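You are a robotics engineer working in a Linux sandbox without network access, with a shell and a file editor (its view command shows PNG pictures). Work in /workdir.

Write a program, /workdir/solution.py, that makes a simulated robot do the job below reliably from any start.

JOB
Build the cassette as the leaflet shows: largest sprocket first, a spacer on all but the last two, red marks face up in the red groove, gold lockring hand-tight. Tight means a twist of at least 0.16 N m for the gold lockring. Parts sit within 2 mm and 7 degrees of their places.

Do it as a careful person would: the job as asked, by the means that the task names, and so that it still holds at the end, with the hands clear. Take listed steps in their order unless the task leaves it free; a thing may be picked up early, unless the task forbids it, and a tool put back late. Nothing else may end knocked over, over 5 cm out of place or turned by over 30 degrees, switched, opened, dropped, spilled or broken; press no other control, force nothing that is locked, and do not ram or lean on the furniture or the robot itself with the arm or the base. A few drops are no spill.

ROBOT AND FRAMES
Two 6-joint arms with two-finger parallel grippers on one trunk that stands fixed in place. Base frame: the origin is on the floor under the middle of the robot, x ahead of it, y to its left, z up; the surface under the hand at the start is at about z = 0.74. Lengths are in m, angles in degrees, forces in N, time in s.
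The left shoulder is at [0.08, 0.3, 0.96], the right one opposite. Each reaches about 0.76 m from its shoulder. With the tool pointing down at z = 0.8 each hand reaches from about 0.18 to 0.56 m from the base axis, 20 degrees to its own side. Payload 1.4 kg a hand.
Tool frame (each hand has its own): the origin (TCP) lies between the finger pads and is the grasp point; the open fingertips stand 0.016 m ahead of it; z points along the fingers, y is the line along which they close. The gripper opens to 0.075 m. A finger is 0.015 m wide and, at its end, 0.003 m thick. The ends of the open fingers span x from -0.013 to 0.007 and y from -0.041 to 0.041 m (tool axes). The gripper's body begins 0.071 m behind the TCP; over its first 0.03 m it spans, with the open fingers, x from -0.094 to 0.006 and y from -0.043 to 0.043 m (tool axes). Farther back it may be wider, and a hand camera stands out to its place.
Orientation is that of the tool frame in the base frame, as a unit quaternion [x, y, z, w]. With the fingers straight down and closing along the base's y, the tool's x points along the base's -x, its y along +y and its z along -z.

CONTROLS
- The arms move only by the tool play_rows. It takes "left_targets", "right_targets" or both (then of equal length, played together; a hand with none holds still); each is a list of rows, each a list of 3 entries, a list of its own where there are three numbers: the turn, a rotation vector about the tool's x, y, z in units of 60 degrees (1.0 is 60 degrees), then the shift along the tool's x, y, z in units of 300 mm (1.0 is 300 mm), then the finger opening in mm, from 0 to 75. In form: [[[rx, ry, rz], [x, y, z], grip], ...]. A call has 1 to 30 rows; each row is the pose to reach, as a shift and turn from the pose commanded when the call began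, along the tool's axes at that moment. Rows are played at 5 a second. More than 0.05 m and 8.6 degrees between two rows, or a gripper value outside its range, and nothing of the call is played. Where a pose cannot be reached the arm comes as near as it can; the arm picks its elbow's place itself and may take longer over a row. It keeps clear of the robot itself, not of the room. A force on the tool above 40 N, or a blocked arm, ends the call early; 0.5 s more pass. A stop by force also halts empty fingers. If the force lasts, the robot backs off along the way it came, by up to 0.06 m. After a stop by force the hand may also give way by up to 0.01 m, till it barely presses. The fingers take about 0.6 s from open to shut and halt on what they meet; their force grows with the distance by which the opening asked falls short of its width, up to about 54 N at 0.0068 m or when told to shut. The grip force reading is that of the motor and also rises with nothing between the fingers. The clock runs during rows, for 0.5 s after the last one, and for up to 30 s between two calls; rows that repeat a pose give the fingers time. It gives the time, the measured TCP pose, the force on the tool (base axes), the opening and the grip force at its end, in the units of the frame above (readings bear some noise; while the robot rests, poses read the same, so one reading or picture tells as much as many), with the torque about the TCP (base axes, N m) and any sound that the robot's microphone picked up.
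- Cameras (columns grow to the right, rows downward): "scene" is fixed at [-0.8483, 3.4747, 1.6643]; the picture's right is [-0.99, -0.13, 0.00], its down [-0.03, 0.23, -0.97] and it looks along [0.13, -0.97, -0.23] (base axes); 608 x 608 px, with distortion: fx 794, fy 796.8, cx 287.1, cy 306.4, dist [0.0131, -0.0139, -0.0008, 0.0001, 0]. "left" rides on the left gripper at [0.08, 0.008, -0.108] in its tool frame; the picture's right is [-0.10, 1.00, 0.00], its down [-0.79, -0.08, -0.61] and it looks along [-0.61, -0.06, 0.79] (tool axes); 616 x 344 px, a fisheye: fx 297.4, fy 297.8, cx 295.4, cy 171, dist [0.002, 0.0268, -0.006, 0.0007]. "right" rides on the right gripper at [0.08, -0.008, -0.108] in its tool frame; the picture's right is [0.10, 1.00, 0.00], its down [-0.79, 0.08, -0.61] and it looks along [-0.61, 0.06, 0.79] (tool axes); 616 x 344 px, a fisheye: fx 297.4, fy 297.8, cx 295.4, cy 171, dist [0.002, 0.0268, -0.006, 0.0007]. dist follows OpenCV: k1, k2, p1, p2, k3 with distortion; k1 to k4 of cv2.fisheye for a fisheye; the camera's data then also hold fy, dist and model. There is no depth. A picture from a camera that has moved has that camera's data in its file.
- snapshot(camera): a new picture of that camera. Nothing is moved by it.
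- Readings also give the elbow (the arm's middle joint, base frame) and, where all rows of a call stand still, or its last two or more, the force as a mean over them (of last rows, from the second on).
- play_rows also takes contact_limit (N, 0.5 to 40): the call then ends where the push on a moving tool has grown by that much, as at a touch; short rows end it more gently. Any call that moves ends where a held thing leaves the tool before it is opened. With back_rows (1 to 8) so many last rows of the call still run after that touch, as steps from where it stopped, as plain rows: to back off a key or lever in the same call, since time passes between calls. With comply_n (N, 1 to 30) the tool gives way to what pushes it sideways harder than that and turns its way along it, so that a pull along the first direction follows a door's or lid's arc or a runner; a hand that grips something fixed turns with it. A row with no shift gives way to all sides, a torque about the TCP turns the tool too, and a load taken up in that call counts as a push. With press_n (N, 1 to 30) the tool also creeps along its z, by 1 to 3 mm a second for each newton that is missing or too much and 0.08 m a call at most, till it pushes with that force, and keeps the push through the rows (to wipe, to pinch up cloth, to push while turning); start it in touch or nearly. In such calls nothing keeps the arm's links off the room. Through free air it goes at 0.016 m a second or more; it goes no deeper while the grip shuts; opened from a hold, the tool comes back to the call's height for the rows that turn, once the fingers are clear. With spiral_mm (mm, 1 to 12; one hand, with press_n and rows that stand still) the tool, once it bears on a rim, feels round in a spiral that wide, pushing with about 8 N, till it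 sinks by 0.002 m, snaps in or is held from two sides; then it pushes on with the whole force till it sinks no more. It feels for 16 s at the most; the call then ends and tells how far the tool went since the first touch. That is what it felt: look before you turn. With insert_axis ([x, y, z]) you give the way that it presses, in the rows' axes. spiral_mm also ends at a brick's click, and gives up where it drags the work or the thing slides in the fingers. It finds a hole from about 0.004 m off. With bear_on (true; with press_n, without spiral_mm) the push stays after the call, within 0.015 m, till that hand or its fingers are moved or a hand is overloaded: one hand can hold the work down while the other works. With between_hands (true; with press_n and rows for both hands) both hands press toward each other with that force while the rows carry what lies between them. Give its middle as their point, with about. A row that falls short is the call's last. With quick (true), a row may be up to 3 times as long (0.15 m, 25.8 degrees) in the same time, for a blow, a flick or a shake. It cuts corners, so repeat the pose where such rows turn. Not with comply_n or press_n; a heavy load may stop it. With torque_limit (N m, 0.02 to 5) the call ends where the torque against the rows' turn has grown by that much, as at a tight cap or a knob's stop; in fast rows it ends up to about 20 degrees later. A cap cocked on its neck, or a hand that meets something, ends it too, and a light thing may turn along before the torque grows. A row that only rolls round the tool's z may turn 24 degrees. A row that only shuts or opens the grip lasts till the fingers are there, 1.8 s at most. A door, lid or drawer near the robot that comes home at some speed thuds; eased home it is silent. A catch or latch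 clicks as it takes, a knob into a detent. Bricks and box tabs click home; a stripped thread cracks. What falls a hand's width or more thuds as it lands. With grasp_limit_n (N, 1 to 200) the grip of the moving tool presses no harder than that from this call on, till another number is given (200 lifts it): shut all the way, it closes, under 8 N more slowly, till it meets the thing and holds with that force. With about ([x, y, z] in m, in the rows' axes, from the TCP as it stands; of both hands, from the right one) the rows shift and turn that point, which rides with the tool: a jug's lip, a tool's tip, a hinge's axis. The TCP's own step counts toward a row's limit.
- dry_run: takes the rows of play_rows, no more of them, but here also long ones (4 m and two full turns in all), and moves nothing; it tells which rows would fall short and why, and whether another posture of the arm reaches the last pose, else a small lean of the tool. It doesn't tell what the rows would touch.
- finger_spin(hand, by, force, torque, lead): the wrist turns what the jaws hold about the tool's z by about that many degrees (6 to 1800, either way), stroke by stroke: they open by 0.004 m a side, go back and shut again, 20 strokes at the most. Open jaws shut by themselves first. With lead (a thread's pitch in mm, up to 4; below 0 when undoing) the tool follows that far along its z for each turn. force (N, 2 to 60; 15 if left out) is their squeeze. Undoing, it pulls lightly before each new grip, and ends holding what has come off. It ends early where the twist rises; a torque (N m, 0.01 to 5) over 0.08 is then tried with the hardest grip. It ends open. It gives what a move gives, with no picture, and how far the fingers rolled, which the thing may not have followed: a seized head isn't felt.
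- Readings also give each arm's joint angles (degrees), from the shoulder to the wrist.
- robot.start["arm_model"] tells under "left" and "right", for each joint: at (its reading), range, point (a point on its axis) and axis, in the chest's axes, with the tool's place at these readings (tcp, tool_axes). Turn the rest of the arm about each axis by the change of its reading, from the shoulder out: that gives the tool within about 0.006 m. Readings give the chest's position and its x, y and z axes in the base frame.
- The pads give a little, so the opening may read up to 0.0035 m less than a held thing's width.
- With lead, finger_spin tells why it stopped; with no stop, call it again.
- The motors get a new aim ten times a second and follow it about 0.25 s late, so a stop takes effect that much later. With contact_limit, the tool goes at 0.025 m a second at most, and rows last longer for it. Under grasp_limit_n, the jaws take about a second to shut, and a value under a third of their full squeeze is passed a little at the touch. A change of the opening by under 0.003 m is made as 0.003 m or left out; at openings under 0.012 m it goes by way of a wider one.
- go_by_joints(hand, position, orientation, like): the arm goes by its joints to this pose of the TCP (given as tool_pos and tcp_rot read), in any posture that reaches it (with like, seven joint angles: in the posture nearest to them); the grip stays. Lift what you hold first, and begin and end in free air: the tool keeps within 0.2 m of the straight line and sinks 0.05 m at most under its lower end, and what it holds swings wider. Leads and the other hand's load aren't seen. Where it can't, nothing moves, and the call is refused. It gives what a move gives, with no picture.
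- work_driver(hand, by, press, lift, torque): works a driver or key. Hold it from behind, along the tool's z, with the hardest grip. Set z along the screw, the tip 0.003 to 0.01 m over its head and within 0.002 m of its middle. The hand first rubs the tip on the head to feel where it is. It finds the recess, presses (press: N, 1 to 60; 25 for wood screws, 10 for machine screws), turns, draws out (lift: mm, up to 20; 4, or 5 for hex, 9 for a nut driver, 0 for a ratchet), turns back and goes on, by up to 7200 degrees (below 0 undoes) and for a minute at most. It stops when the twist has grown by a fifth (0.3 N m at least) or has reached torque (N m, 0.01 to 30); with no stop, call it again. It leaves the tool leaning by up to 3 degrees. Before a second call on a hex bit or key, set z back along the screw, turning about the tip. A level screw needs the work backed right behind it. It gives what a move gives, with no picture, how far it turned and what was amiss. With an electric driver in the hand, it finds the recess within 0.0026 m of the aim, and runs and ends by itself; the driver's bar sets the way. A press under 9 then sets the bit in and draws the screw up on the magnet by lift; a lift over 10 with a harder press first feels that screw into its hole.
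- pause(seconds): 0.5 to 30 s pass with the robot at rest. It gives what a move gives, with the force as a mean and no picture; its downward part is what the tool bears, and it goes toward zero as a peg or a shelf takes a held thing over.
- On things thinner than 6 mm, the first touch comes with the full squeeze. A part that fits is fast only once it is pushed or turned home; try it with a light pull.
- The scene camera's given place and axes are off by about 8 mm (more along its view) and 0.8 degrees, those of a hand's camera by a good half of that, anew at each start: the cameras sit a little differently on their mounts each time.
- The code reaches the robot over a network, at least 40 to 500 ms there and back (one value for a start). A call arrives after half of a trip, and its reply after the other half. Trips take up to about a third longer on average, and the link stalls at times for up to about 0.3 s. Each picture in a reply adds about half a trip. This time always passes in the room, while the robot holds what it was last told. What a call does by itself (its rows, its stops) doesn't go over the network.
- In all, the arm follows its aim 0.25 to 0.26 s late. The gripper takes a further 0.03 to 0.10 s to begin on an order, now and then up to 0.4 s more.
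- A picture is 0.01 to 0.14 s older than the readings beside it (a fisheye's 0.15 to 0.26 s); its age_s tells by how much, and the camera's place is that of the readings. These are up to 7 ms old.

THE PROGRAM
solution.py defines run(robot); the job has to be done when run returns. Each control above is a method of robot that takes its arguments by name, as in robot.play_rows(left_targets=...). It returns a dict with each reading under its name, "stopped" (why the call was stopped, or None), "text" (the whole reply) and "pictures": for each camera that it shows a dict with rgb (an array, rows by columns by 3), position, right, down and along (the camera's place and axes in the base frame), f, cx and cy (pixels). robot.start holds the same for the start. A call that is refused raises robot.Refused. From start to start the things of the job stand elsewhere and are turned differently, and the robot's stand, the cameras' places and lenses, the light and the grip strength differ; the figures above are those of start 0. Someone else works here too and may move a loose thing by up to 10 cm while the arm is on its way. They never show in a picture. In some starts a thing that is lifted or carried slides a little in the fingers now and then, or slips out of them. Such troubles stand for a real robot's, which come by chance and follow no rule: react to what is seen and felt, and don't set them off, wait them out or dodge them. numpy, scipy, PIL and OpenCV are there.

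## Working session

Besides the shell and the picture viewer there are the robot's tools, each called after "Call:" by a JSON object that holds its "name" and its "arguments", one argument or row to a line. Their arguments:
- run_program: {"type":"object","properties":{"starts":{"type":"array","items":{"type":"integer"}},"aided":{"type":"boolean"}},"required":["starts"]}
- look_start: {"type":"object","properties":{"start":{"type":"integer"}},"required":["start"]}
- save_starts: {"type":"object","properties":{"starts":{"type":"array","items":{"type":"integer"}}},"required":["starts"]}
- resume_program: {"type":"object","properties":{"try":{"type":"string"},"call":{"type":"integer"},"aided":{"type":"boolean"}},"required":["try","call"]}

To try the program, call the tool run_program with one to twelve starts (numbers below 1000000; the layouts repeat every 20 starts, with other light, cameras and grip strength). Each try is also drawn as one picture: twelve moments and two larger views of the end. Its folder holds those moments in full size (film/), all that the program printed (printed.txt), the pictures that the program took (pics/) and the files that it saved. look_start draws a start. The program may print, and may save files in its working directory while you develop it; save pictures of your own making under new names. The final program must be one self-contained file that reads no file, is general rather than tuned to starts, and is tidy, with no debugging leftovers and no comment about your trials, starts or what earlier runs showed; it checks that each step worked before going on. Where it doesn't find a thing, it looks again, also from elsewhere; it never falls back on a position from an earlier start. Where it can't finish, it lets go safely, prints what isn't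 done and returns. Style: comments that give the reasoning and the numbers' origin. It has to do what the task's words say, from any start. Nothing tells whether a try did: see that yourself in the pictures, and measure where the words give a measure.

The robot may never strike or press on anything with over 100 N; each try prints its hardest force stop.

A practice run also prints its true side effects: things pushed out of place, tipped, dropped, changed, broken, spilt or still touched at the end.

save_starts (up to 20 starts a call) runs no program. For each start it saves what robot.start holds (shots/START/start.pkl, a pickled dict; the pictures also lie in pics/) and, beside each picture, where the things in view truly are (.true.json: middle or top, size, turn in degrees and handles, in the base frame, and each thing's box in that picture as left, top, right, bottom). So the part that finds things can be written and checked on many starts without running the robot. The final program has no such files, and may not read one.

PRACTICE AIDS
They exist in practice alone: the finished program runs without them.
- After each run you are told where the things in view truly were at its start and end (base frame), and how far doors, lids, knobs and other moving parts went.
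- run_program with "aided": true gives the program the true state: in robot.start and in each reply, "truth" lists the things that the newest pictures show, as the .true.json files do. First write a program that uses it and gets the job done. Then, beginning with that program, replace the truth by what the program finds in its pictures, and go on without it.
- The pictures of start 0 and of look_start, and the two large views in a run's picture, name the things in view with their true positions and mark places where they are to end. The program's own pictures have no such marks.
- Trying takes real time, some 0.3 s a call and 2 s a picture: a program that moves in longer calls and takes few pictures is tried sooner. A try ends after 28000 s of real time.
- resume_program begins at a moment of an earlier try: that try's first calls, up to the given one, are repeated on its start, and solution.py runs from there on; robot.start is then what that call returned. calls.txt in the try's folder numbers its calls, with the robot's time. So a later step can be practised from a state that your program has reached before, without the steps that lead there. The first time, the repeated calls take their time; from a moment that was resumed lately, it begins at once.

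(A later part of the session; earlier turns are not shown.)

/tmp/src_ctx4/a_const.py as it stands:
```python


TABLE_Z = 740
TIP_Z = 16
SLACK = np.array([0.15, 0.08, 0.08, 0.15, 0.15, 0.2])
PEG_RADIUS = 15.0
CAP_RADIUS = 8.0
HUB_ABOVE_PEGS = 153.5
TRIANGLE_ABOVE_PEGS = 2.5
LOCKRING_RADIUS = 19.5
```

```bash
cd /workdir; cat src/a_base.py src/a_const.py src/a_dev.py src/b_arm.py src/c_pic.py
```

```text
import cv2
import numpy as np
from scipy.optimize import least_squares
from scipy.spatial.transform import Rotation

# ---------------------------------------------------------------------------
# Poses: 4 x 4 matrices, lengths in mm, angles in degrees
# ---------------------------------------------------------------------------

UP = np.array([0.0, 0.0, 1.0])


class Trouble(Exception):
    """A step did not work; the text says what was seen or felt."""


def unit(vector):
    vector = np.asarray(vector, float)
    return vector / np.linalg.norm(vector, axis=-1, keepdims=True)


def pose(place=(0, 0, 0), turn=(0, 0, 0)):
    """Pose from a place and a rotation vector."""
    result = np.eye(4)
    result[:3, :3] = cv2.Rodrigues(np.radians(np.asarray(turn, float)))[0]
    result[:3, 3] = place
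    return result


def frame(place, z_axis, x_hint):
    """Pose with the given z axis and its x axis as near to the hint as can be."""
    z_axis = unit(z_axis)
    x_axis = unit(x_hint - z_axis * (z_axis @ x_hint))
    result = pose(place)
    result[:3, :3] = np.c_[x_axis, np.cross(z_axis, x_axis), z_axis]
    return result


def placed(where, points):
    return np.asarray(points, float) @ where[:3, :3].T + where[:3, 3]


def moved(where, shift=(0, 0, 0), turn=(0, 0, 0), about=None):
    """The pose turned about a point (its own origin if none) and shifted, in base axes."""
    about = where[:3, 3] if about is None else np.asarray(about, float)
    return pose(about + shift, turn) @ pose(-about) @ where


def difference(goal, now):
    """Shift and rotation vector, in base axes, that take `now` to `goal`."""
    turn = Rotation.from_matrix(goal[:3, :3] @ now[:3, :3].T).as_rotvec(degrees=True)
    return np.r_[goal[:3, 3] - now[:3, 3], turn]


def level(azimuth):
    """Level unit vector(s) at an azimuth."""
    angle = np.radians(azimuth)
    return np.stack([np.cos(angle), np.sin(angle), 0 * angle], -1)


def azimuth(vector):
    return np.degrees(np.arctan2(vector[1], vector[0]))


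def wrapped(angle, period=360):
    return (angle + period / 2) % period - period / 2


norm = np.linalg.norm
inverse = np.linalg.inv


TABLE_Z = 740
TIP_Z = 16
SLACK = np.array([0.15, 0.08, 0.08, 0.15, 0.15, 0.2])
PEG_RADIUS = 15.0
CAP_RADIUS = 7.7
HUB_ABOVE_PEGS = 153.5
TRIANGLE_ABOVE_PEGS = 2.5
LOCKRING_RADIUS = 19.5
RACKED = (32, 28, 24, 21, 18, 16, 14)
SMALLEST = 12
SPACERS = 6
SPROCKET_THICKNESS, SPACER_THICKNESS, SMALLEST_THICKNESS = 1.8, 3.0, 5.0
BODY_LENGTH = 35.0
MARK_RADIUS = 20.7
SPACER_RADIUS = 21.5
DEV = {}  #D
def say(*a): DEV['r'].say(*a) if DEV else None  #D
def note(p, outline, where): DEV['r'].note('fit', outline=outline, where=where, pic=p.n) if DEV else None  #D
def truth(name):  #D
    T = getattr(DEV.get('r'), '__dict__', {}).get('truth', {}); hub = T.get('hub stand')  #D
    S = sorted([t for k, t in T.items() if hub and t.get('centre', [0, 0, 0])[2] > .875 and 'leaf' not in k], key=lambda t: t['centre'][2])  #D
    return [(t['name'][:12], np.round(1000 * np.array(t['centre']) - [1000 * hub['centre'][0], 1000 * hub['centre'][1], 919]).tolist(), t.get('yaw'), t.get('tilt')) for t in S[-1:]]  #D


# ---------------------------------------------------------------------------
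# One arm: its model, and motion that makes up for the joints' friction
# ---------------------------------------------------------------------------

# play_rows allows 50 mm and 8.6 degrees a row, and 30 rows a call.
ROW_MM, ROW_DEGREES, ROWS = 40, 6.5, 30
OPEN = 75
HAND_CENTRE = (-35, 0, -90)     # about where the hand's weight acts, tool axes


class Arm:
    """Joint angles are always in terms of the readings; `true` poses are where
    the hand really is, going by the errors that the survey has measured."""

    def __init__(self, robot, side):
        self.robot, self.side = robot, side
        self.outward = 1 if side == "left" else -1
        model = robot.start["arm_model"][side]
        limits = np.array(model["range"], float)
        self.real = limits[:, 1] > limits[:, 0]          # the list holds one dummy joint
        self.low, self.high = limits[self.real].T
        # The elbow is straight at 14 degrees; short of that the hand can still be steered.
        self.low[2] = 19
        chest = 1000 * np.array(robot.start["chest position"])
        self.rest = np.array(model["at"], float)[self.real]
        self.points = 1000 * np.array(model["point"])[self.real] + chest
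        self.axes = unit(np.array(model["axis"])[self.real])
        self.cross = np.cross(np.eye(3), self.axes[:, None])
        tool_axes = np.array(model["tool_axes"])
        self.rest_tool = frame(1000 * np.array(model["tcp"]) + chest, tool_axes[2], tool_axes[0])
        self.offset = np.zeros(6)       # true less read joint angles
        self.play = np.zeros(6)         # slack that the hand's weight takes up
        self.focal = 1.0                # true over given focal length
        self.grip = OPEN
        self.read(robot.start)
        self.given_mount = inverse(self.tool(self.joints)) @ camera_pose(robot.start["pictures"][side])
        self.mount = self.finger_mount = self.given_mount.copy()
        self.command = self.joints.copy()
        self.command_known = False

    # --- model

    def links(self, joints):
        """How each link has moved from the model's posture; takes stacks of postures."""
        angle = np.radians(joints - self.rest)[..., None, None]
        turns = np.eye(3) + np.sin(angle) * self.cross + (1 - np.cos(angle)) * self.cross @ self.cross
        links = np.zeros(turns.shape[:-2] + (4, 4))
        links[..., :3, :3], links[..., 3, 3] = turns, 1
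        links[..., :3, 3] = self.points - (turns @ self.points[:, :, None])[..., 0]
        for i in range(1, 6):
            links[..., i, :, :] = links[..., i - 1, :, :] @ links[..., i, :, :]
        return links

    def tool(self, joints):
        return self.links(joints)[..., 5, :, :] @ self.rest_tool

    def hinges(self, joints):
        """Points on the joints' axes, the axes, and the tool's pose."""
        links = self.links(joints)
        turns = links[..., :3, :3]
        points = (turns @ self.points[:, :, None])[..., 0] + links[..., :3, 3]
        return points, (turns @ self.axes[:, :, None])[..., 0], links[..., 5, :, :] @ self.rest_tool

    def jacobian(self, joints):
        points, axes, tool = self.hinges(joints)
        return np.vstack([np.radians(np.cross(axes, tool[:3, 3] - points)).T, axes.T]), tool

    def weight_side(self, joints):
        """For each joint, -1 to 1: the side of its slack on which the hand's weight lays it."""
        points, axes, tool = self.hinges(joints)
        centre = tool[..., None, :3, :3] @ np.array(HAND_CENTRE, float) + tool[..., None, :3, 3]
        lever = (np.cross(centre - points, -UP) * axes).sum(-1)
        return np.tanh(lever / 5)

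    def errors(self, joints):
        return self.offset + self.play * self.weight_side(joints)

    def true(self, joints=None):
        joints = self.joints if joints is None else joints
        return self.tool(joints + self.errors(joints))

    def solve(self, goal, seed=None, margin=1.5):
        """Joint readings that truly put the tool at the goal; None if out of reach."""
        joints = np.array(self.joints if seed is None else seed, float)
        weights = np.array([1, 1, 1, 3, 3, 3.0])          # a degree counts as 3 mm
        for _ in range(60):
            jacobian, tool = self.jacobian(joints + self.errors(joints))
            miss = difference(goal, tool) * weights
            if norm(miss) < 0.01:
                return joints
            jacobian *= weights[:, None]
            step = np.linalg.solve(jacobian.T @ jacobian + 1e-3 * norm(miss) * np.eye(6), jacobian.T @ miss)
            joints = np.clip(joints + step * min(1, 20 / abs(step).max()), self.low + margin, self.high - margin)
        return None

    # --- readings

    def read(self, reply):
        """Take in a reply. The joints read to 0.1 degrees, a millimetre at the
        hand, so they are refined with the tool's place, which reads to 0.1 mm."""
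        side = self.side
        rough = np.array(reply[side + "_joint angles"], float)[self.real]
        jacobian, tool = self.jacobian(rough)
        miss = 1000 * np.array(reply[side + "_tool_pos"]) - tool[:3, 3]
        shifts = jacobian[:3]
        self.joints = rough + shifts.T @ np.linalg.solve(shifts @ shifts.T + 2 * np.eye(3), miss)
        self.opening = 1000 * reply[side + "_opening"]
        self.squeeze = reply[side + "_finger_force"]
        self.force = np.array(reply[side + "_contact_force"], float)
        self.torque = np.array(reply[side + "_ft_torque"], float)

    # --- motion

    def synchronise(self):
        """Rows count from the commanded pose, which can't be read. At the start
        and after a stop, an absolute move to where the hand stands fixes it."""
        tool = self.tool(self.joints)
        like = np.zeros(len(self.real))
        like[self.real] = self.joints
        self.command, self.command_known = self.joints.copy(), True
        self.read(self.robot.go_by_joints(
            hand=self.side, position=(tool[:3, 3] / 1000).tolist(),
            orientation=Rotation.from_matrix(tool[:3, :3]).as_quat().tolist(), like=like.tolist()))

    def play_commands(self, commands, **options):
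        """Play joint commands, one to a row. Tells whether all were played."""
        for first in range(0, len(commands), ROWS):
            batch = commands[first:first + ROWS]
            steps = inverse(self.tool(self.command)) @ self.tool(np.array(batch))
            turns = Rotation.from_matrix(steps[:, :3, :3]).as_rotvec(degrees=True)
            rows = [[(turn / 60).tolist(), (step[:3, 3] / 300).tolist(), float(self.grip)]
                    for turn, step in zip(turns, steps)]
            reply = self.robot.play_rows(**{self.side + "_targets": rows}, **options)
            self.read(reply)
            self.command = batch[-1]
            if reply["stopped"]:
                self.command, self.command_known = self.joints.copy(), False
                return False
        return True

    def follow(self, path, speed=ROW_MM, rest=2, **options):
        """Command the postures in turn, at `speed` mm a row, then rest for some rows."""
        if not self.command_known:
            self.synchronise()
        commands, here = [], self.command
        for posture in path:
            change = posture - here
            tools = self.tool(here + np.linspace(0, 1, 21)[:, None] * change)
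            shift = norm(np.diff(tools[:, :3, 3], axis=0), axis=1).max()
            turn = Rotation.from_matrix(tools[1:, :3, :3] @ inverse(tools[:-1, :3, :3])).magnitude().max()
            count = int(20 * max(shift / speed, np.degrees(turn) / ROW_DEGREES * ROW_MM / max(speed, 10))) + 1
            commands += [here + change * k / count for k in range(1, count + 1)]
            here = posture
        return self.play_commands(commands + commands[-1:] * rest, **options)

    def line(self, goals):
        """Postures along straight lines through true poses; None if they leave the arm's reach."""
        start, path = self.true(self.command), [self.command]
        for goal in goals:
            way = difference(goal, start)
            count = int(max(norm(way[:3]) / 8, norm(way[3:]) / 4)) + 1
            for k in range(1, count + 1):
                path.append(self.solve(moved(start, way[:3] * k / count, way[3:] * k / count), path[-1], margin=0.7))
                if path[-1] is None:
                    return None
            start = goal
        return path[1:]

    def slide(self, *goals, speed=8, **options):
        """Command the hand along straight lines through true poses."""
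        path = self.line(goals)
        if path is None:
            raise Trouble(f"the {self.side} hand can't reach {goals[-1][:3, 3].round()}")
        if not self.follow(path, speed, **options):
            raise Trouble(f"the {self.side} hand met something at {self.true()[:3, 3].round()}")

    def led(self, goal):
        """The command for a goal, if the hand trails it as it trails its command now."""
        lag = difference(self.true(self.command), self.true())
        return moved(goal, lag[:3], lag[3:])

    def lower_to(self, goal, within, speed=5):
        """Come down on a true pose, in free air, to within so many mm.

        The joints stick and slip, so a small nudge either does nothing or jumps.
        Coming down anew with a corrected aim ends more alike each time."""
        self.slide(self.led(goal), speed=speed)
        for _ in range(4):
            if norm(difference(goal, self.true())[:3]) < within:
                break
            aim = self.led(goal)
            self.slide(moved(aim, 12 * UP), aim, speed=4)

    def set_grip(self, opening, **options):
        self.grip = opening
        self.follow([self.command], rest=5, **options)

    def look(self):
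        return Picture(self, self.robot.snapshot(camera=self.side)["pictures"][self.side])


# ---------------------------------------------------------------------------
# Pictures
# ---------------------------------------------------------------------------

def camera_pose(data):
    return frame(1000 * np.array(data["position"]), data["along"], np.array(data["right"]))


class Picture:
    """A fisheye picture, with the camera's place corrected by the arm's known errors."""

    def __init__(self, arm, data):
        self.arm, self.joints = arm, arm.joints.copy()
        self.rgb = data["rgb"].astype(np.float32)
        self.given_focal = np.array([data["f"], data["fy"]])
        self.centre = np.array([data["cx"], data["cy"]])
        self.bend = np.r_[np.array(data["dist"])[::-1], 1]
        self.read_tool = camera_pose(data) @ inverse(arm.given_mount)
        self.correct()

    def correct(self, slack=0):
        arm = self.arm
        self.focal = self.given_focal * arm.focal
        true = arm.tool(self.joints + arm.errors(self.joints) + slack)
        self.tool = true @ inverse(arm.tool(self.joints)) @ self.read_tool
        self.camera = self.tool @ arm.mount

    def project(self, points):
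        """Pixels of points in the base frame (the model of cv2.fisheye)."""
        local = (points - self.camera[:3, 3]) @ self.camera[:3, :3]
        off_axis = np.maximum(norm(local[..., :2], axis=-1, keepdims=True), 1e-9)
        angle = np.arctan2(off_axis, local[..., 2:])
        return self.centre + self.focal * local[..., :2] / off_axis * angle * np.polyval(self.bend, angle ** 2)

    def rays(self, pixels):
        flat = (np.asarray(pixels, float) - self.centre) / self.focal
        angle = bent = np.maximum(norm(flat, axis=-1, keepdims=True), 1e-9)
        for _ in range(6):
            angle = bent / np.polyval(self.bend, angle ** 2)
        return np.concatenate([flat / bent * np.sin(angle), np.cos(angle)], -1) @ self.camera[:3, :3].T

    def on_level(self, pixels, height):
        """Where the pixels' rays meet a level plane; rays that don't go down end far away."""
        rays, eye = self.rays(pixels), self.camera[:3, 3]
        return eye + rays * (eye[2] - height) / np.maximum(-rays[..., 2:], 1e-3)

    def inside(self, pixels, border=4):
        size = np.array(self.rgb.shape[1::-1])
        return ((pixels >= border) & (pixels < size - border)).all(-1)

    def sample(self, pixels, image=None):
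        pixels = pixels.astype(np.float32)
        image = self.rgb if image is None else image
        return cv2.remap(image, pixels[..., 0], pixels[..., 1], cv2.INTER_CUBIC, borderMode=cv2.BORDER_REPLICATE)

    # --- coloured patches

    def redness(self):
        red, green, blue = cv2.split(self.rgb)
        return (red - np.maximum(green, blue) - abs(green - blue)) / (red + 30)

    def goldness(self):
        red, green, blue = cv2.split(self.rgb)
        return np.minimum(red - blue, 2.2 * (green - blue)) / (red + 30)

    def rims(self, mask, least):
        """Outer rims (pixels) of the mask's patches that lie wholly in the picture."""
        found = cv2.findContours(mask.astype(np.uint8), cv2.RETR_LIST, cv2.CHAIN_APPROX_NONE)[0]
        outer = [rim[:, 0] for rim in found if len(rim) >= least and cv2.contourArea(rim, True) <= 0]
        return [rim for rim in outer if len(rim) < 600 and self.inside(rim, 2).all()]

    def red_spots(self):
        """Middle (pixel) of each small red patch, and the mean colour round it."""
        redness, spots = self.redness(), []
        for rim in self.rims(redness > 0.2, 4):
            (left, top), (right, bottom) = rim.min(0) - 2, rim.max(0) + 3
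            if max(right - left, bottom - top) < 45 and redness[top:bottom, left:right].max() > 0.28:
                weight = np.clip(redness[top:bottom, left:right] - 0.08, 0, None) * self.rgb[top:bottom, left:right, 0]
                rows, columns = np.mgrid[top:bottom, left:right]
                middle = np.array([(weight * columns).sum(), (weight * rows).sum()]) / weight.sum()
                around = middle + (rim - middle) + 4 * unit(rim - middle + 1e-6)
                spots.append((middle, np.median(self.sample(around[None])[0], axis=0)))
        return spots

    def round_patches(self, image, levels, height, radius, tolerance, roundness=0.06):
        """Middles (pixels) of patches that, laid on the level plane, are circles of about that radius."""
        found = []
        for threshold in levels:
            for rim in self.rims(image > threshold, 20):
                flat = self.on_level(rim, height)[:, :2]
                mean = flat.mean(0)
                if abs(norm(flat - mean, axis=1).mean() / radius - 1) > tolerance:
                    continue
                # An ellipse, since the camera's tilt may be known badly.
                middle, sides, angle = cv2.fitEllipse((flat - mean).astype(np.float32))
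                local = (flat - mean - middle) @ pose(turn=(0, 0, angle))[:2, :2] / np.maximum(sides, 1e-3) * 2
                error = norm(local, axis=1).std()
                if error < roundness and min(sides) > (1 - 1.3 * tolerance) * max(sides):
                    found.append((error, self.project(np.r_[mean + middle, height])))
        best = []
        for _, pixel in sorted(found, key=lambda entry: entry[0]):
            if all(norm(pixel - other) > 5 for other in best):
                best.append(pixel)
        return best
```

```bash
cd /workdir; cat src/d_fit.py src/e_shapes.py src/f_room.py
```

```text
# ---------------------------------------------------------------------------
# Fitting a known outline to a picture
# ---------------------------------------------------------------------------
# An outline is an array of rows: point (3), tangent (3), direction out of the
# material (3), and shade: 1 where the material is the lighter side of the edge,
# -1 where it is the darker one, 0 where that depends on the light.

def edge(points, tangents, outward, shade):
    points = np.asarray(points, float)
    return np.c_[points, unit(tangents) + 0 * points, unit(outward) + 0 * points, np.full(len(points), shade)]


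def stroke(start, end, count, outward, shade=0):
    shares = (np.arange(count) + 0.5)[:, None] / count
    return edge(start + shares * np.subtract(end, start), np.subtract(end, start), outward, shade)


def circle(radius, height, count, shade=0, hole=False, middle=(0, 0, 0)):
    angles = np.arange(count) * 360 / count
    spokes = level(angles)
    return edge(middle + radius * spokes + height * UP, level(angles + 90), -spokes if hole else spokes, shade)


def outline_in(picture, outline, where):
    """Pixels of the outline, and the edges' normals in the picture."""
    points = placed(where, outline[:, :3])
    pixels = picture.project(points)
    along = unit(picture.project(points + 0.1 * outline[:, 3:6] @ where[:3, :3].T) - pixels + 1e-9)
    out = picture.project(points + 0.1 * outline[:, 6:9] @ where[:3, :3].T) - pixels
    normals = along[:, ::-1] * (1, -1)
    return pixels, normals * np.where((normals * out).sum(1) < 0, -1, 1)[:, None]


def edge_strengths(picture, pixels, normals, shades, span):
    """Offsets along the normals, and how sharply the colour changes at each."""
    offsets = np.arange(-span - 0.75, span + 0.76, 0.25)
    lines = pixels[:, None] + offsets[:, None] * normals[:, None]
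    sideways = 0.8 * normals[:, None, ::-1] * (1, -1)
    colours = sum(picture.sample(lines + k * sideways) for k in (-1, 0, 1)) / 3
    change = colours[:, 6:] - colours[:, :-6]
    strength = norm(change, axis=2)
    return offsets[3:-3], np.where(shades[:, None] * change.sum(2) <= 0, strength, 0)


def slid(picture, outline, where, span):
    """The pose shifted across the line of sight, by up to `span` pixels, to where most edges agree."""
    pixels, normals = outline_in(picture, outline, where)
    seen = picture.inside(pixels)
    offsets, strength = edge_strengths(picture, pixels[seen], normals[seen], outline[seen, 9], 1.5 * span + 1)
    # One strong edge must not outvote many faint ones.
    votes = cv2.GaussianBlur(strength ** 2 / (strength ** 2 + 25 ** 2), (9, 1), 2.5)
    votes -= cv2.blur(votes, (25, 1))
    steps = np.arange(-span, span + 0.1, 0.5)
    shifts = np.stack(np.meshgrid(steps, steps), -1).reshape(-1, 2)
    columns = np.round((shifts @ normals[seen].T - offsets[0]) * 4).astype(int)
    scores = votes[np.arange(seen.sum()), columns].mean(1) * (1 - 0.15 * (norm(shifts, axis=1) / span) ** 2)
    return onto_pixel(picture, where, outline[seen, :3].mean(0), shift=shifts[scores.argmax()]), scores.max()


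def onto_pixel(picture, where, point, pixel=None, shift=0):
    """The pose shifted across the line of sight so that one of its points shows at that pixel."""
    point, eye = placed(where, point), picture.camera[:3, 3]
    pixel = picture.project(point) + shift if pixel is None else pixel
    return moved(where, eye + picture.rays(pixel) * norm(point - eye) - point)


class Edges:
    """The edges that a picture shows within `span` pixels of an outline."""

    def __init__(self, picture, outline, where, span):
        pixels, normals = outline_in(picture, outline, where)
        seen = picture.inside(pixels)
        self.picture, self.points, self.normals = picture, outline[seen, :3], normals[seen]
        self.pixels, self.trust = pixels[seen], np.zeros(seen.sum())
        if not seen.any():
            return
        offsets, strength = edge_strengths(picture, self.pixels, self.normals, outline[seen, 9], span + 0.25)
        before, here, after = strength[:, :-2], strength[:, 1:-1], strength[:, 2:]
        peaks = np.where((here >= before) & (here > after), here, 0)
        pick = np.arange(len(peaks)), (np.sqrt(peaks) * np.exp(-(offsets[1:-1] / span) ** 2)).argmax(1)
        bend = np.minimum(before[pick] - 2 * here[pick] + after[pick], -1e-6)
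        found = offsets[1:-1][pick[1]] + 0.25 * np.clip(0.5 * (before[pick] - after[pick]) / bend, -1, 1)
        self.pixels = self.pixels + found[:, None] * self.normals
        # Steps of under 10 grey levels are the picture's grain.
        self.trust = np.clip((peaks[pick] - 10) / 25, 0, 1)

    def misses(self, where):
        return ((self.picture.project(placed(where, self.points)) - self.pixels) * self.normals).sum(1)


def fit(views, guess, spread, start=None, spans=(3, 2, 1.5, 1.5)):
    """Pose at which outlines lie on the edges of pictures, and the share of them that does.

    `views` lists (picture, outline). `spread` tells how far the guess may be off:
    mm along and degrees about its own axes. The search begins at `start`."""
    spread = np.asarray(spread, float)
    change = np.zeros(6) if start is None else difference(inverse(guess) @ start, np.eye(4))
    for span in spans:
        edges = [Edges(picture, outline, guess @ pose(change[:3], change[3:]), span) for picture, outline in views]
        trust = np.concatenate([found.trust for found in edges])
        if len(trust) < 8:
            return guess, 0.0

        def misses(values):
            return np.concatenate([found.misses(guess @ pose(values[:3], values[3:])) for found in edges])

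        miss = misses(change)
        slopes = np.stack([misses(change + 0.01 * step) - miss for step in np.eye(6)], 1) / 0.01
        for _ in range(3):
            weights = trust / (1 + (miss / (0.4 * span)) ** 2) ** 2 / 0.5 ** 2      # an edge is good to half a pixel
            system = slopes.T @ (weights[:, None] * slopes) + np.diag(spread ** -2)
            change = change - np.linalg.solve(system, slopes.T @ (weights * miss) + change / spread ** 2)
            miss = misses(change)
    return guess @ pose(change[:3], change[3:]), np.mean((trust > 0) & (abs(miss) < 0.7))


def find(picture, outline, guess, spread, reach_pixels=12, spans=(3, 2, 1.5, 1.5)):
    """Like `fit`, for a thing that may show some pixels away from where it is expected."""
    if picture.inside(picture.project(placed(guess, outline[:, :3]))).sum() < 8:
        return guess, 0.0
    return fit([(picture, outline)], guess, spread, slid(picture, outline, guess, reach_pixels)[0], spans)


# ---------------------------------------------------------------------------
# Outlines of the fingers and the parts, measured in close-up pictures
# ---------------------------------------------------------------------------

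# The outer ridge of a shut finger on the camera's side, from its tip backward (tool axes).
RIDGE = np.array([[6.4, 1.76, 12.3], [6.9, 6.25, -14.0], [7.0, 19.1, -45.0]])


def finger_outline(opening):
    parts = []
    for side in (1, -1):
        tip, bend, root = (RIDGE + (0, opening / 2, 0)) * (1, side, 1)
        parts += [stroke(tip, bend, 12, (0, side, 0), -1), stroke(bend, root, 20, (0, side, 0), -1),
                  stroke(tip + (0, -0.4 * side, 0.7), tip + (0, -1.2 * side, 0.7), 2, (0, 0, 1), -1)]
    return np.vstack(parts)


def arc(radius, first, last, count, hole=False, shade=0, height=0):
    angles = first + (np.arange(count) + 0.5) / count * (last - first)
    spokes = level(angles)
    return edge(radius * spokes + height * UP, level(angles + 90), -spokes if hole else spokes, shade)


def bore_outline():
    """Nine tabs and the notches between them; the wide tab with the red mark points along -x."""
    parts = [arc(TAB_RADIUS, 169, 191, 3, True, 1)]
    for middle in range(-160, 161, 40):
        first, last = max(middle - 10.5, -165.5), min(middle + 10.5, 165.5)
        parts.append(arc(NOTCH_RADIUS, first + 3, last - 3, 3, True, 1))
        if middle < 160:
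            parts.append(arc(TAB_RADIUS, last + 3, last + 16, 3, True, 1))
        for angle, way in ((first, 90), (last, -90)):
            parts.append(stroke(TAB_RADIUS * level(angle), NOTCH_RADIUS * level(angle), 1, level(angle + way), 1))
    return np.vstack(parts)


TAB_RADIUS, NOTCH_RADIUS = 16.2, 17.45


def pitch_radius(teeth):
    return 12.7 / 2 / np.sin(np.pi / teeth)          # half-inch chain


def teeth_outline(teeth):
    """Tip, flanks and root of every tooth."""
    shares, heights = [0, 0.08, 0.24, 0.36, 0.5, 0.64, 0.76, 0.92], [2.5, 2.4, -0.7, -3.0, -3.9, -3.0, -0.7, 2.4]
    angles = 180 + (np.arange(teeth)[:, None] + shares).ravel() * 360 / teeth
    points = (pitch_radius(teeth) + np.tile(heights, teeth))[:, None] * level(angles)
    tangents = np.roll(points, -1, 0) - np.roll(points, 1, 0)
    return edge(points, tangents, np.cross(tangents, UP), 0)[::2]


def hidden(picture, points, tool, opening):
    """Which points a hand's fingers hide from the camera, going by a box round each pad."""
    shares = np.array([0, 0.02, 0.05, 0.09, 0.14, 0.2, 0.3, 0.4])[:, None, None]
    x, y, z = np.moveaxis(placed(inverse(tool), points + shares * (picture.camera[:3, 3] - points)), -1, 0)
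    back, out = TIP_Z - z, abs(y) - opening / 2
    thickness = np.interp(back, (0, 30, 60), (3, 6.5, 19))
    return ((back > -2) & (x < 9) & (x > -10 - 0.7 * back) & (out > -2) & (out < thickness + 2)).any(0)


# ---------------------------------------------------------------------------
# Keeping clear
# ---------------------------------------------------------------------------

# Spheres (x, y, z, radius) that cover the hand and one finger, in tool axes; from
# the given sizes and from pictures that one hand took of the other.
HAND = np.array([[-20, 20, -75, 28], [-20, -20, -75, 28], [-70, 20, -78, 30], [-70, -20, -78, 30],
                 [-44, 0, -115, 36], [-44, 0, -160, 38], [15, 0, -118, 13], [50, 0, -118, 12], [88, 0, -118, 21]], float)
FINGER = np.array([[3, 2, 11, 5], [-3, 3, -2, 10], [-10, 5, -20, 17], [-20, 8, -44, 25], [-58, 6, -54, 20]], float)
# Spheres on the arm: link, the two joints between which it lies, how far along, radius.
LIMBS = [(1, 1, 2, 0.5, 45), (1, 1, 2, 1.0, 60), (2, 2, 3, 0.25, 60), (2, 2, 3, 0.5, 52),
         (2, 2, 3, 0.75, 45), (2, 2, 3, 1.0, 48), (3, 3, 4, 0.6, 38)]
TRUNK = (pose(), (-200, -210, 0), (130, 210, 1100))


def spheres(arm, joints, load=None):
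    """Middles and radii of the spheres that cover an arm and its load, for a stack of postures."""
    points, axes, tool = arm.hinges(joints + arm.offset)
    fingers = [FINGER * (1, side, 1, 1) + (0, side * max(arm.grip, arm.opening) / 2, 0, 0) for side in (1, -1)]
    hand = np.vstack([HAND] + fingers + ([] if load is None else [load]))
    middles = [hand[:, :3] @ np.swapaxes(tool[..., :3, :3], -1, -2) + tool[..., None, :3, 3]]
    middles += [points[..., [a], :] * (1 - share) + points[..., [b], :] * share for _, a, b, share, _ in LIMBS]
    middles.append(points[..., [4], :] + 22 * axes[..., [4], :])          # the wrist's outer motor
    return np.concatenate(middles, -2), np.r_[hand[:, 3], [limb[4] for limb in LIMBS], 40]


class Room:
    """Upright boxes (pose, low corner, high corner) that the hands stay out of."""

    def __init__(self, arms):
        self.arms = arms
        self.boxes = dict(trunk=TRUNK)
        self.load = {side: None for side in arms}
        self.random = np.random.default_rng(0)

    def clearance(self, arm, joints, others=None, ignore=()):
        """Least distance of the arm from everything else, for each posture."""
        middles, radii = spheres(arm, joints, self.load[arm.side])
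        least = np.inf
        for name, (where, low, high) in self.boxes.items():
            if name not in ignore:
                local = placed(inverse(where), middles)
                gaps = norm(np.maximum(0, np.maximum(np.subtract(low, local), local - high)), axis=-1) - radii
                if name == "trunk":                   # the arm's root stands on it
                    gaps = gaps[..., :-len(LIMBS) - 1]
                least = np.minimum(least, gaps.min(-1))
        if others is None:
            other = next(other for other in self.arms.values() if other is not arm)
            others = spheres(other, other.joints, self.load[other.side])
        gaps = norm(middles[..., None, :] - others[0], axis=-1) - radii[:, None] - others[1]
        return np.minimum(least, gaps.min((-1, -2)))

    def route(self, arm, goal, margin):
        """Postures that lead to the goal through free air: straight, else by one or two random waypoints."""
        start = arm.joints
        at_start, at_goal = self.clearance(arm, np.array([start, goal]))

        def free(a, b):
            way = np.linspace(a, b, int(abs(b - a).max() / 2.5) + 3)
            # Near its ends the way may be as tight as the ends themselves are.
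            need = np.minimum(at_start - 2 + 0.7 * abs(way - start).max(1), at_goal - 2 + 0.7 * abs(way - goal).max(1))
            return (self.clearance(arm, way) >= np.minimum(need, margin)).all()

        if free(start, goal):
            return [goal]
        from_start, to_goal = [], []
        for attempt in range(600):
            share = self.random.uniform(0, 1)
            spread = self.random.normal(size=6) * (4 + attempt / 15)
            via = np.clip(start + share * (goal - start) + spread, arm.low + 4, arm.high - 4)
            if self.clearance(arm, via) < margin:
                continue
            first, last = free(start, via), free(via, goal)
            if first and last:
                return [via, goal]
            if first or last:
                for known in (to_goal if first else from_start)[-5:]:
                    if free(via, known):
                        return [via, known, goal] if first else [known, via, goal]
                (from_start if first else to_goal).append(via)
        raise Trouble(f"the {arm.side} arm finds no free way")

    def travel(self, arm, goal, margin=20, speed=ROW_MM):
        if not arm.follow(self.route(arm, goal, margin), speed, rest=3):
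            raise Trouble(f"the {arm.side} hand met something on its way")


def hand_pose(place, heading, dip, roll):
    """Tool pointing along a heading and dipping below the level. At roll 0 the
    camera hangs below it; at roll 90 the camera is on its left."""
    ahead = level(heading) * np.cos(np.radians(dip)) - UP * np.sin(np.radians(dip))
    left = level(heading + 90)
    return frame(place, ahead, np.cross(left, ahead) * np.cos(np.radians(roll)) + left * np.sin(np.radians(roll)))


def reach(arm, goal, margin=4):
    """The posture, elbow up, that puts the tool at the goal; None if there is none."""
    bearing = azimuth(goal[:3, 3] - 150 * goal[:3, 2] - arm.points[0])
    ahead, left = level(bearing), level(bearing + 90)
    dip = np.degrees(np.arctan2(-goal[2, 2], goal[:3, 2] @ ahead))
    swing = np.degrees(np.arcsin(np.clip(goal[:3, 2] @ left, -1, 1)))
    # The right arm's joints read as the mirror image of the left arm's.
    seed = np.clip([-bearing * arm.outward, 40, 90, dip - 40, 90 + swing * arm.outward, 0], arm.low + 5, arm.high - 5)
    now = arm.tool(seed)
    seed[5] = -arm.outward * np.degrees(np.arctan2(goal[:3, 0] @ now[:3, 1], goal[:3, 0] @ now[:3, 0]))
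    return arm.solve(goal, np.clip(seed, arm.low + 5, arm.high - 5), margin)


def leaned(arm, tool, turn, most=30):
    """The pose turned about the fingertips, `turn` at a time, till the arm reaches it."""
    for count in range(most):
        result = moved(tool, turn=count * turn, about=placed(tool, (0, 0, TIP_Z)))
        if reach(arm, result, 2.5) is not None:
            return result
    raise Trouble(f"the {arm.side} hand can't reach {tool[:3, 3].round()}")


def watching_posture(room, arm, target, holding, busy, seed):
    """A posture from which the arm's camera looks steeply down on the target, past the spheres
    `holding` of the other arm and clear of all those, `busy`, that it will pass through.
    Found by sampling round the best so far."""
    middles, radii = holding
    mean, spread = np.array(seed, float), np.full(6, 15.0)
    for _ in range(14):
        joints = np.clip(mean + spread * room.random.normal(size=(250, 6)), arm.low + 3, arm.high - 3)
        cameras = arm.true(joints) @ arm.mount
        sight = target - cameras[:, :3, 3]
        distance, ray = norm(sight, axis=1), unit(sight)
        right, down, along = np.einsum("ni,nij->jn", ray, cameras[:, :3, :3])
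        sideways, downward = np.degrees(np.arctan2(right, along)), np.degrees(np.arcsin(down))
        # The line of sight ends short of the fingers that hold the part.
        line = target - ray[:, None] * np.array([45, 70, 95, 120, 150])[:, None]
        free = (norm(line[:, :, None] - middles, axis=3) - radii).min((1, 2))
        cost = (np.degrees(np.arccos(-ray[:, 2])) + abs(distance - 150) / 6
                # The picture spans 55 degrees to a side and 32 up; the hand's own fingers fill its lower middle.
                + 3 * np.clip(abs(sideways) - 40, 0, None) + 3 * np.clip(-downward - 17, 0, None)
                + 3 * np.clip(downward + 19 - 0.9 * abs(sideways), 0, None)
                + 2 * np.clip(10 - free, 0, None) + 2 * np.clip(22 - room.clearance(arm, joints, busy), 0, None))
        best = joints[np.argsort(cost)[:20]]
        mean, spread = best.mean(0), 1.25 * best.std(0) + 0.3
    return best[0], cost.min()
```

```bash
cd /workdir; cat src/g_survey.py
```

```text
# ---------------------------------------------------------------------------
# The survey: where things are, and how the arms' readings err
# ---------------------------------------------------------------------------

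def clusters(sightings, radius, least):
    """Groups of sightings (picture, pixel, place) that agree on a place, largest first."""
    groups, left = [], list(sightings)
    while left:
        places = np.array([place for _, _, place in left])
        near = norm(places[:, None] - places, axis=2) < radius
        middle = np.median(places[near[near.sum(1).argmax()]], axis=0)
        gaps = norm(places - middle, axis=1)
        # One sighting to a picture: the nearest.
        group = {left[i][0]: left[i][1] for i in np.argsort(-gaps) if gaps[i] < radius}
        if len(group) < least:
            break
        groups.append(Landmark(middle, group))
        left = [entry for entry, gap in zip(left, gaps) if gap >= radius]
    return groups


class Landmark:
    def __init__(self, place, pixels, blur=0.5):
        self.place, self.pixels, self.blur = np.array(place, float), pixels, blur


def on_plane(pictures, find, height):
    return [(picture, pixel, picture.on_level(pixel, height)) for picture in pictures for pixel in find(picture)]


def adjust(arms, pictures, landmarks, rises=()):
    """Bundle adjustment of the arms' errors and the landmarks' places.

    `rises` lists (landmark, landmark, height of the second above the first)."""
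    # For each arm: the joints' offsets (the tool is given as off by 2 to 6 degrees),
    # their slack, the camera's tilt on its mount, and its focal length. For each
    # picture: what friction leaves of the slack, joint by joint.
    arm_spread = np.r_[2, [5] * 3, 3, 3, [0.02] * 3, [0.3] * 3, [0.5] * 3, 0.004]
    spread = np.r_[arm_spread, arm_spread, np.tile(SLACK, len(pictures)), [40] * 3 * len(landmarks)]
    values = np.zeros(len(spread))
    first_landmark = 32 + 6 * len(pictures)
    starts = np.array([landmark.place for landmark in landmarks])
    for tolerance in (40, 20, 10, 5, 3, 2, 2, 2):
        system, slope = np.diag(spread ** -2.0), values / spread ** 2
        places = starts + values[first_landmark:].reshape(-1, 3)
        for number, arm in enumerate(arms.values()):
            own = values[16 * number:16 * number + 16]
            arm.offset, arm.play, arm.focal = own[:6].copy(), own[6:12].copy(), 1 + own[15]
            arm.mount = pose((0, 0, TIP_Z), own[12:15]) @ pose((0, 0, -TIP_Z)) @ arm.finger_mount
        for number, picture in enumerate(pictures):
            arm, slack = picture.arm, 32 + 6 * number + np.arange(6)
            picture.correct(values[slack])
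            seen = [k for k, landmark in enumerate(landmarks) if picture in landmark.pixels]
            pivots, axes, tool = arm.hinges(picture.joints + arm.errors(picture.joints))
            pivots, axes = np.vstack([pivots, [placed(tool, (0, 0, TIP_Z))] * 3]), np.vstack([axes, tool[:3, :3].T])
            sides = arm.weight_side(picture.joints)
            for k in seen:
                pixel = picture.project(places[k])
                by_place = (picture.project(places[k] + 0.1 * np.eye(3)) - pixel).T / 0.1
                by_turn = -by_place @ np.radians(np.cross(axes, places[k] - pivots)).T
                rows = np.c_[by_turn[:, :6], by_turn[:, :6] * sides, by_turn[:, 6:], pixel - picture.centre,
                             by_turn[:, :6], by_place] / landmarks[k].blur
                miss = (pixel - landmarks[k].pixels[picture]) / landmarks[k].blur
                weight = 1 / (1 + (norm(miss) / tolerance) ** 2)
                used = np.r_[16 * list(arms).index(arm.side) + np.arange(16), slack, first_landmark + 3 * k + np.arange(3)]
                system[np.ix_(used, used)] += weight * rows.T @ rows
                slope[used] += weight * rows.T @ miss
        for lower, upper, rise in rises:
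            pair = np.array([landmarks.index(lower), landmarks.index(upper)])
            used, row = first_landmark + 3 * pair + 2, np.array([-1, 1]) / 0.3
            system[np.ix_(used, used)] += np.outer(row, row)
            slope[used] += row * (row @ places[pair, 2] - rise / 0.3)
        values -= np.linalg.solve(system, slope)
    for landmark, place in zip(landmarks, places):
        landmark.place = place


def crossing_rays(pictures, spots, allowed):
    """Places at which the rays to the spots of at least three pictures meet."""
    owners = [picture for picture in pictures for _ in spots[picture]]
    pixels = [pixel for picture in pictures for pixel in spots[picture]]
    if len(pixels) < 3:
        return []
    eyes = np.array([picture.camera[:3, 3] for picture in owners])
    rays = np.array([picture.rays(pixel) for picture, pixel in zip(owners, pixels)])
    a, b = np.triu_indices(len(rays), 1)
    across = np.cross(rays[a], rays[b])
    size = np.maximum((across ** 2).sum(1), 1e-9)
    depth = (np.cross(eyes[b] - eyes[a], rays[b]) * across).sum(1) / size
    places = eyes[a] + depth[:, None] * rays[a]
    good = (size > 0.01) & (depth > 50) & (abs(((eyes[b] - eyes[a]) * across).sum(1)) < 2 * np.sqrt(size))
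    places = places[good & allowed(places)]
    gaps = norm(np.cross(places[:, None] - eyes, rays), axis=2)
    found = []
    while len(places):
        best = np.clip(1 - (gaps / 2.0) ** 2, 0, 1).sum(1).argmax()
        agree = np.flatnonzero(gaps[best] < 2.0)
        if len({owners[i] for i in agree}) < 3:
            break
        flattening = np.eye(3) - rays[agree, :, None] * rays[agree, None, :]
        found.append(np.linalg.solve(flattening.sum(0), np.einsum("nij,nj->i", flattening, eyes[agree])))
        gaps[:, agree] = 99
        gaps[norm(places - places[best], axis=1) < 15] = 99
    return found


def triangles(picture):
    """Red spots on blue: the triangle on the hub's stand."""
    return [pixel for pixel, around in picture.red_spots() if around[2] > 1.3 * around[0] + 5]


def white_discs(pictures, height, radius, tolerance):
    return on_plane(pictures, lambda picture: picture.round_patches(
        picture.rgb.min(2), range(60, 230, 20), height, radius, tolerance), height)


def gold_rings(pictures, height, tolerance):
    return on_plane(pictures, lambda picture: picture.round_patches(
        picture.goldness(), (0.4, 0.5, 0.6), height, LOCKRING_RADIUS + 0.5, tolerance, 0.08), height)


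def largest(name, sightings, radius):
    groups = clusters(sightings, radius, 2)
    if not groups:
        raise Trouble(f"the {name} wasn't seen")
    return groups[0]


class Board:
    """The loose board that carries the hub, the pegs and the racks.

    `hub` has its origin on the axis at the top of the freehub body, z up, and x
    pointing away from the red groove. All other places are kept in that frame."""

    def __init__(self, arms, pictures):
        # The gold ring and the stand's red triangle are one of a kind, so they can be
        # told from picture to picture while the cameras are still centimetres off.
        guess = TABLE_Z + 28
        ring = largest("lockring", gold_rings(pictures, guess, 0.35), 70)
        triangle = largest("hub stand", on_plane(pictures, triangles, guess), 70)
        ring.blur = 1.5                           # its outline takes in its side
        adjust(arms, pictures, [ring, triangle], [(triangle, ring, 0)])
        for _ in range(2):
            pegs = clusters(white_discs(pictures, triangle.place[2] - TRIANGLE_ABOVE_PEGS, PEG_RADIUS, 0.17), 18, 3)
            for peg in pegs:
                peg.blur = 0.3
            rises = [(peg, triangle, TRIANGLE_ABOVE_PEGS) for peg in pegs]
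            adjust(arms, pictures, [ring, triangle] + pegs, rises)
            rise = HUB_ABOVE_PEGS - TRIANGLE_ABOVE_PEGS
            cap = largest("hub", [entry for entry in white_discs(pictures, triangle.place[2] + rise, CAP_RADIUS, 0.25)
                                  if 25 < norm((entry[2] - triangle.place)[:2]) < 55], 10)
            adjust(arms, pictures, [ring, triangle, cap] + pegs, rises + [(triangle, cap, rise)])
        misses = [norm(picture.project(peg.place) - pixel) for peg in pegs for picture, pixel in peg.pixels.items()]
        say("pegs", len(pegs), len(misses), np.percentile(misses, [50, 90, 100]))  #D
        if len(pegs) != SPACERS + 1 or np.percentile(misses, 90) > 2:
            raise Trouble("the pictures don't agree on the pegs")
        self.hub = frame(cap.place, UP, cap.place - triangle.place)
        local = inverse(self.hub)
        self.triangle, self.lockring = placed(local, triangle.place), placed(local, ring.place)
        # The spacers are black; the peg with the lightest ring round it holds the smallest sprocket.
        pegs.sort(key=lambda peg: np.median([
            np.median(picture.sample(picture.project(peg.place + 20 * level(np.arange(0, 360, 15)))[None]))
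            for picture in peg.pixels]))
        self.pegs = [placed(local, peg.place) for peg in pegs]
        self.marks = self.racked_marks(pictures)
        self.groove_seen = False

    def racked_marks(self, pictures):
        """The red mark of each racked sprocket. They stand on one floor, so a mark's height tells the size."""
        def over_board(places):
            local = placed(inverse(self.hub), places)
            return ((local[:, 2] > -HUB_ABOVE_PEGS + 20) & (local[:, 2] < -50) & (local[:, 0] < 100)
                    & (abs(local[:, 1]) > 150) & (norm(local[:, :2], axis=1) < 400))

        spots = {picture: [pixel for pixel, _ in picture.red_spots()] for picture in pictures}
        marks = sorted((placed(inverse(self.hub), mark) for mark in crossing_rays(pictures, spots, over_board)),
                       key=lambda place: -place[2])
        floors = [mark[2] - MARK_RADIUS - pitch_radius(teeth) for teeth, mark in zip(RACKED, marks)]
        say("floors", len(marks), np.array(floors))  #D
        if len(marks) != len(RACKED) or np.ptp(floors) > 5:
            raise Trouble("not all sprockets were seen in their racks")
        return dict(zip(RACKED, marks))

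    def rack_pose(self, mark):
        """A racked sprocket stands with its mark on top and its marked face toward the robot."""
        return frame(mark - MARK_RADIUS * UP, -self.hub[:3, 0], -UP)

    def refind(self, pictures):
        """Find the moved board by the pattern of its pegs and its triangle; tells whether it was found."""
        height = self.hub[2, 3] - HUB_ABOVE_PEGS
        sightings = white_discs(pictures, height, PEG_RADIUS, 0.17) + on_plane(pictures, triangles, height + TRIANGLE_ABOVE_PEGS)
        seen, options = np.array([place for _, _, place in sightings]).reshape(-1, 3), [(0, self.hub)]
        for turn in range(-45, 46) if len(seen) else ():
            origins = (seen[:, None] - placed(pose(turn=turn * UP), self.pegs + [self.triangle]))[..., :2]
            candidates = origins.reshape(-1, 2)
            gaps = norm(candidates[:, None, None] - origins, axis=3).min(1)
            scores = np.clip(1 - (gaps / 7) ** 2, 0, 1).sum(1)
            options.append((scores.max(), pose(np.r_[candidates[scores.argmax()], self.hub[2, 3]], turn * UP)))
        score, hub = max(options, key=lambda option: option[0])
        say("refind", len(seen), round(score, 1), difference(hub, self.hub))  #D
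        # The pegs stand in rows of three, so four of them also fit with the board one peg off.
        if score > 4.4:
            self.hub = hub
        return score > 4.4

    def see_hub(self, picture):
        """The hub's pose as a picture from above shows it, from its cap and the white pegs; None if it isn't there."""
        discs = np.vstack([circle(PEG_RADIUS, 0, 24, 1, middle=peg) for peg in self.pegs])
        hub, support = find(picture, discs, self.hub, (4, 4, 1.5, 0.7, 0.7, 1.5), 12, (5, 3, 2, 1.5))
        cap, cap_support = find(picture, circle(CAP_RADIUS, 0, 32, 1), hub, (3, 3, 4, 0.01, 0.01, 0.01), 10)
        hub = onto_pixel(picture, hub, (0, 0, 0), picture.project(cap[:3, 3]))
        say("see_hub", difference(hub, self.hub), round(support, 2), round(cap_support, 2), difference(cap, hub)[2].round(1))  #D
        if support < 0.4 or cap_support < 0.7:
            return None
        if not self.groove_seen:
            # One of the flange's 16 light spoke holes is in line with the groove; they
            # give its direction far better than the triangle does.
            angles = np.arange(0, 360, 1.5)
            shades = picture.sample(picture.project(placed(hub, 25.67 * level(angles) - 40.6 * UP))[None])[0].sum(1)
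            turn = pose(turn=np.degrees(np.angle(shades @ np.exp(16j * np.radians(angles)))) / 16 * UP)
            say("yaw", azimuth(turn[:3, 0]))  #D
            hub, self.groove_seen = hub @ turn, True
            for place in self.pegs + list(self.marks.values()) + [self.lockring, self.triangle]:
                place[:] = placed(inverse(turn), place)
        self.hub = frame(np.r_[hub[:2, 3], self.hub[2, 3]], UP, hub[:3, 0])
        return hub


def find_mount(arm, opened, shut):
    """Where the camera truly sits on the hand, from the dark fingers against a light background.

    The shut fingers give the direction to their tips, the open ones the distance."""
    views = [(opened, finger_outline(OPEN)), (shut, finger_outline(0))]
    opened.camera = shut.camera = arm.given_mount
    tips = pose((0, 0, TIP_Z))
    aligned, _ = slid(*views[1], np.eye(4), 35)
    sight = unit(placed(aligned, RIDGE[0]) - arm.given_mount[:3, 3])
    starts = [moved(aligned, sight * depth) for depth in np.arange(-30, 31.0)]
    start = max(starts, key=lambda where: Edges(*views[0], where, 2.5).trust.sum())
    views = [(picture, outline - np.r_[tips[:3, 3], np.zeros(7)]) for picture, outline in views]
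    where, support = fit(views, tips, (6, 4, 6, 0.4, 0.4, 0.4), start @ tips, (8, 6, 4, 3, 2, 1.5))
    if support > 0.7:
        arm.mount = arm.finger_mount = tips @ inverse(where) @ arm.given_mount
    return support
```

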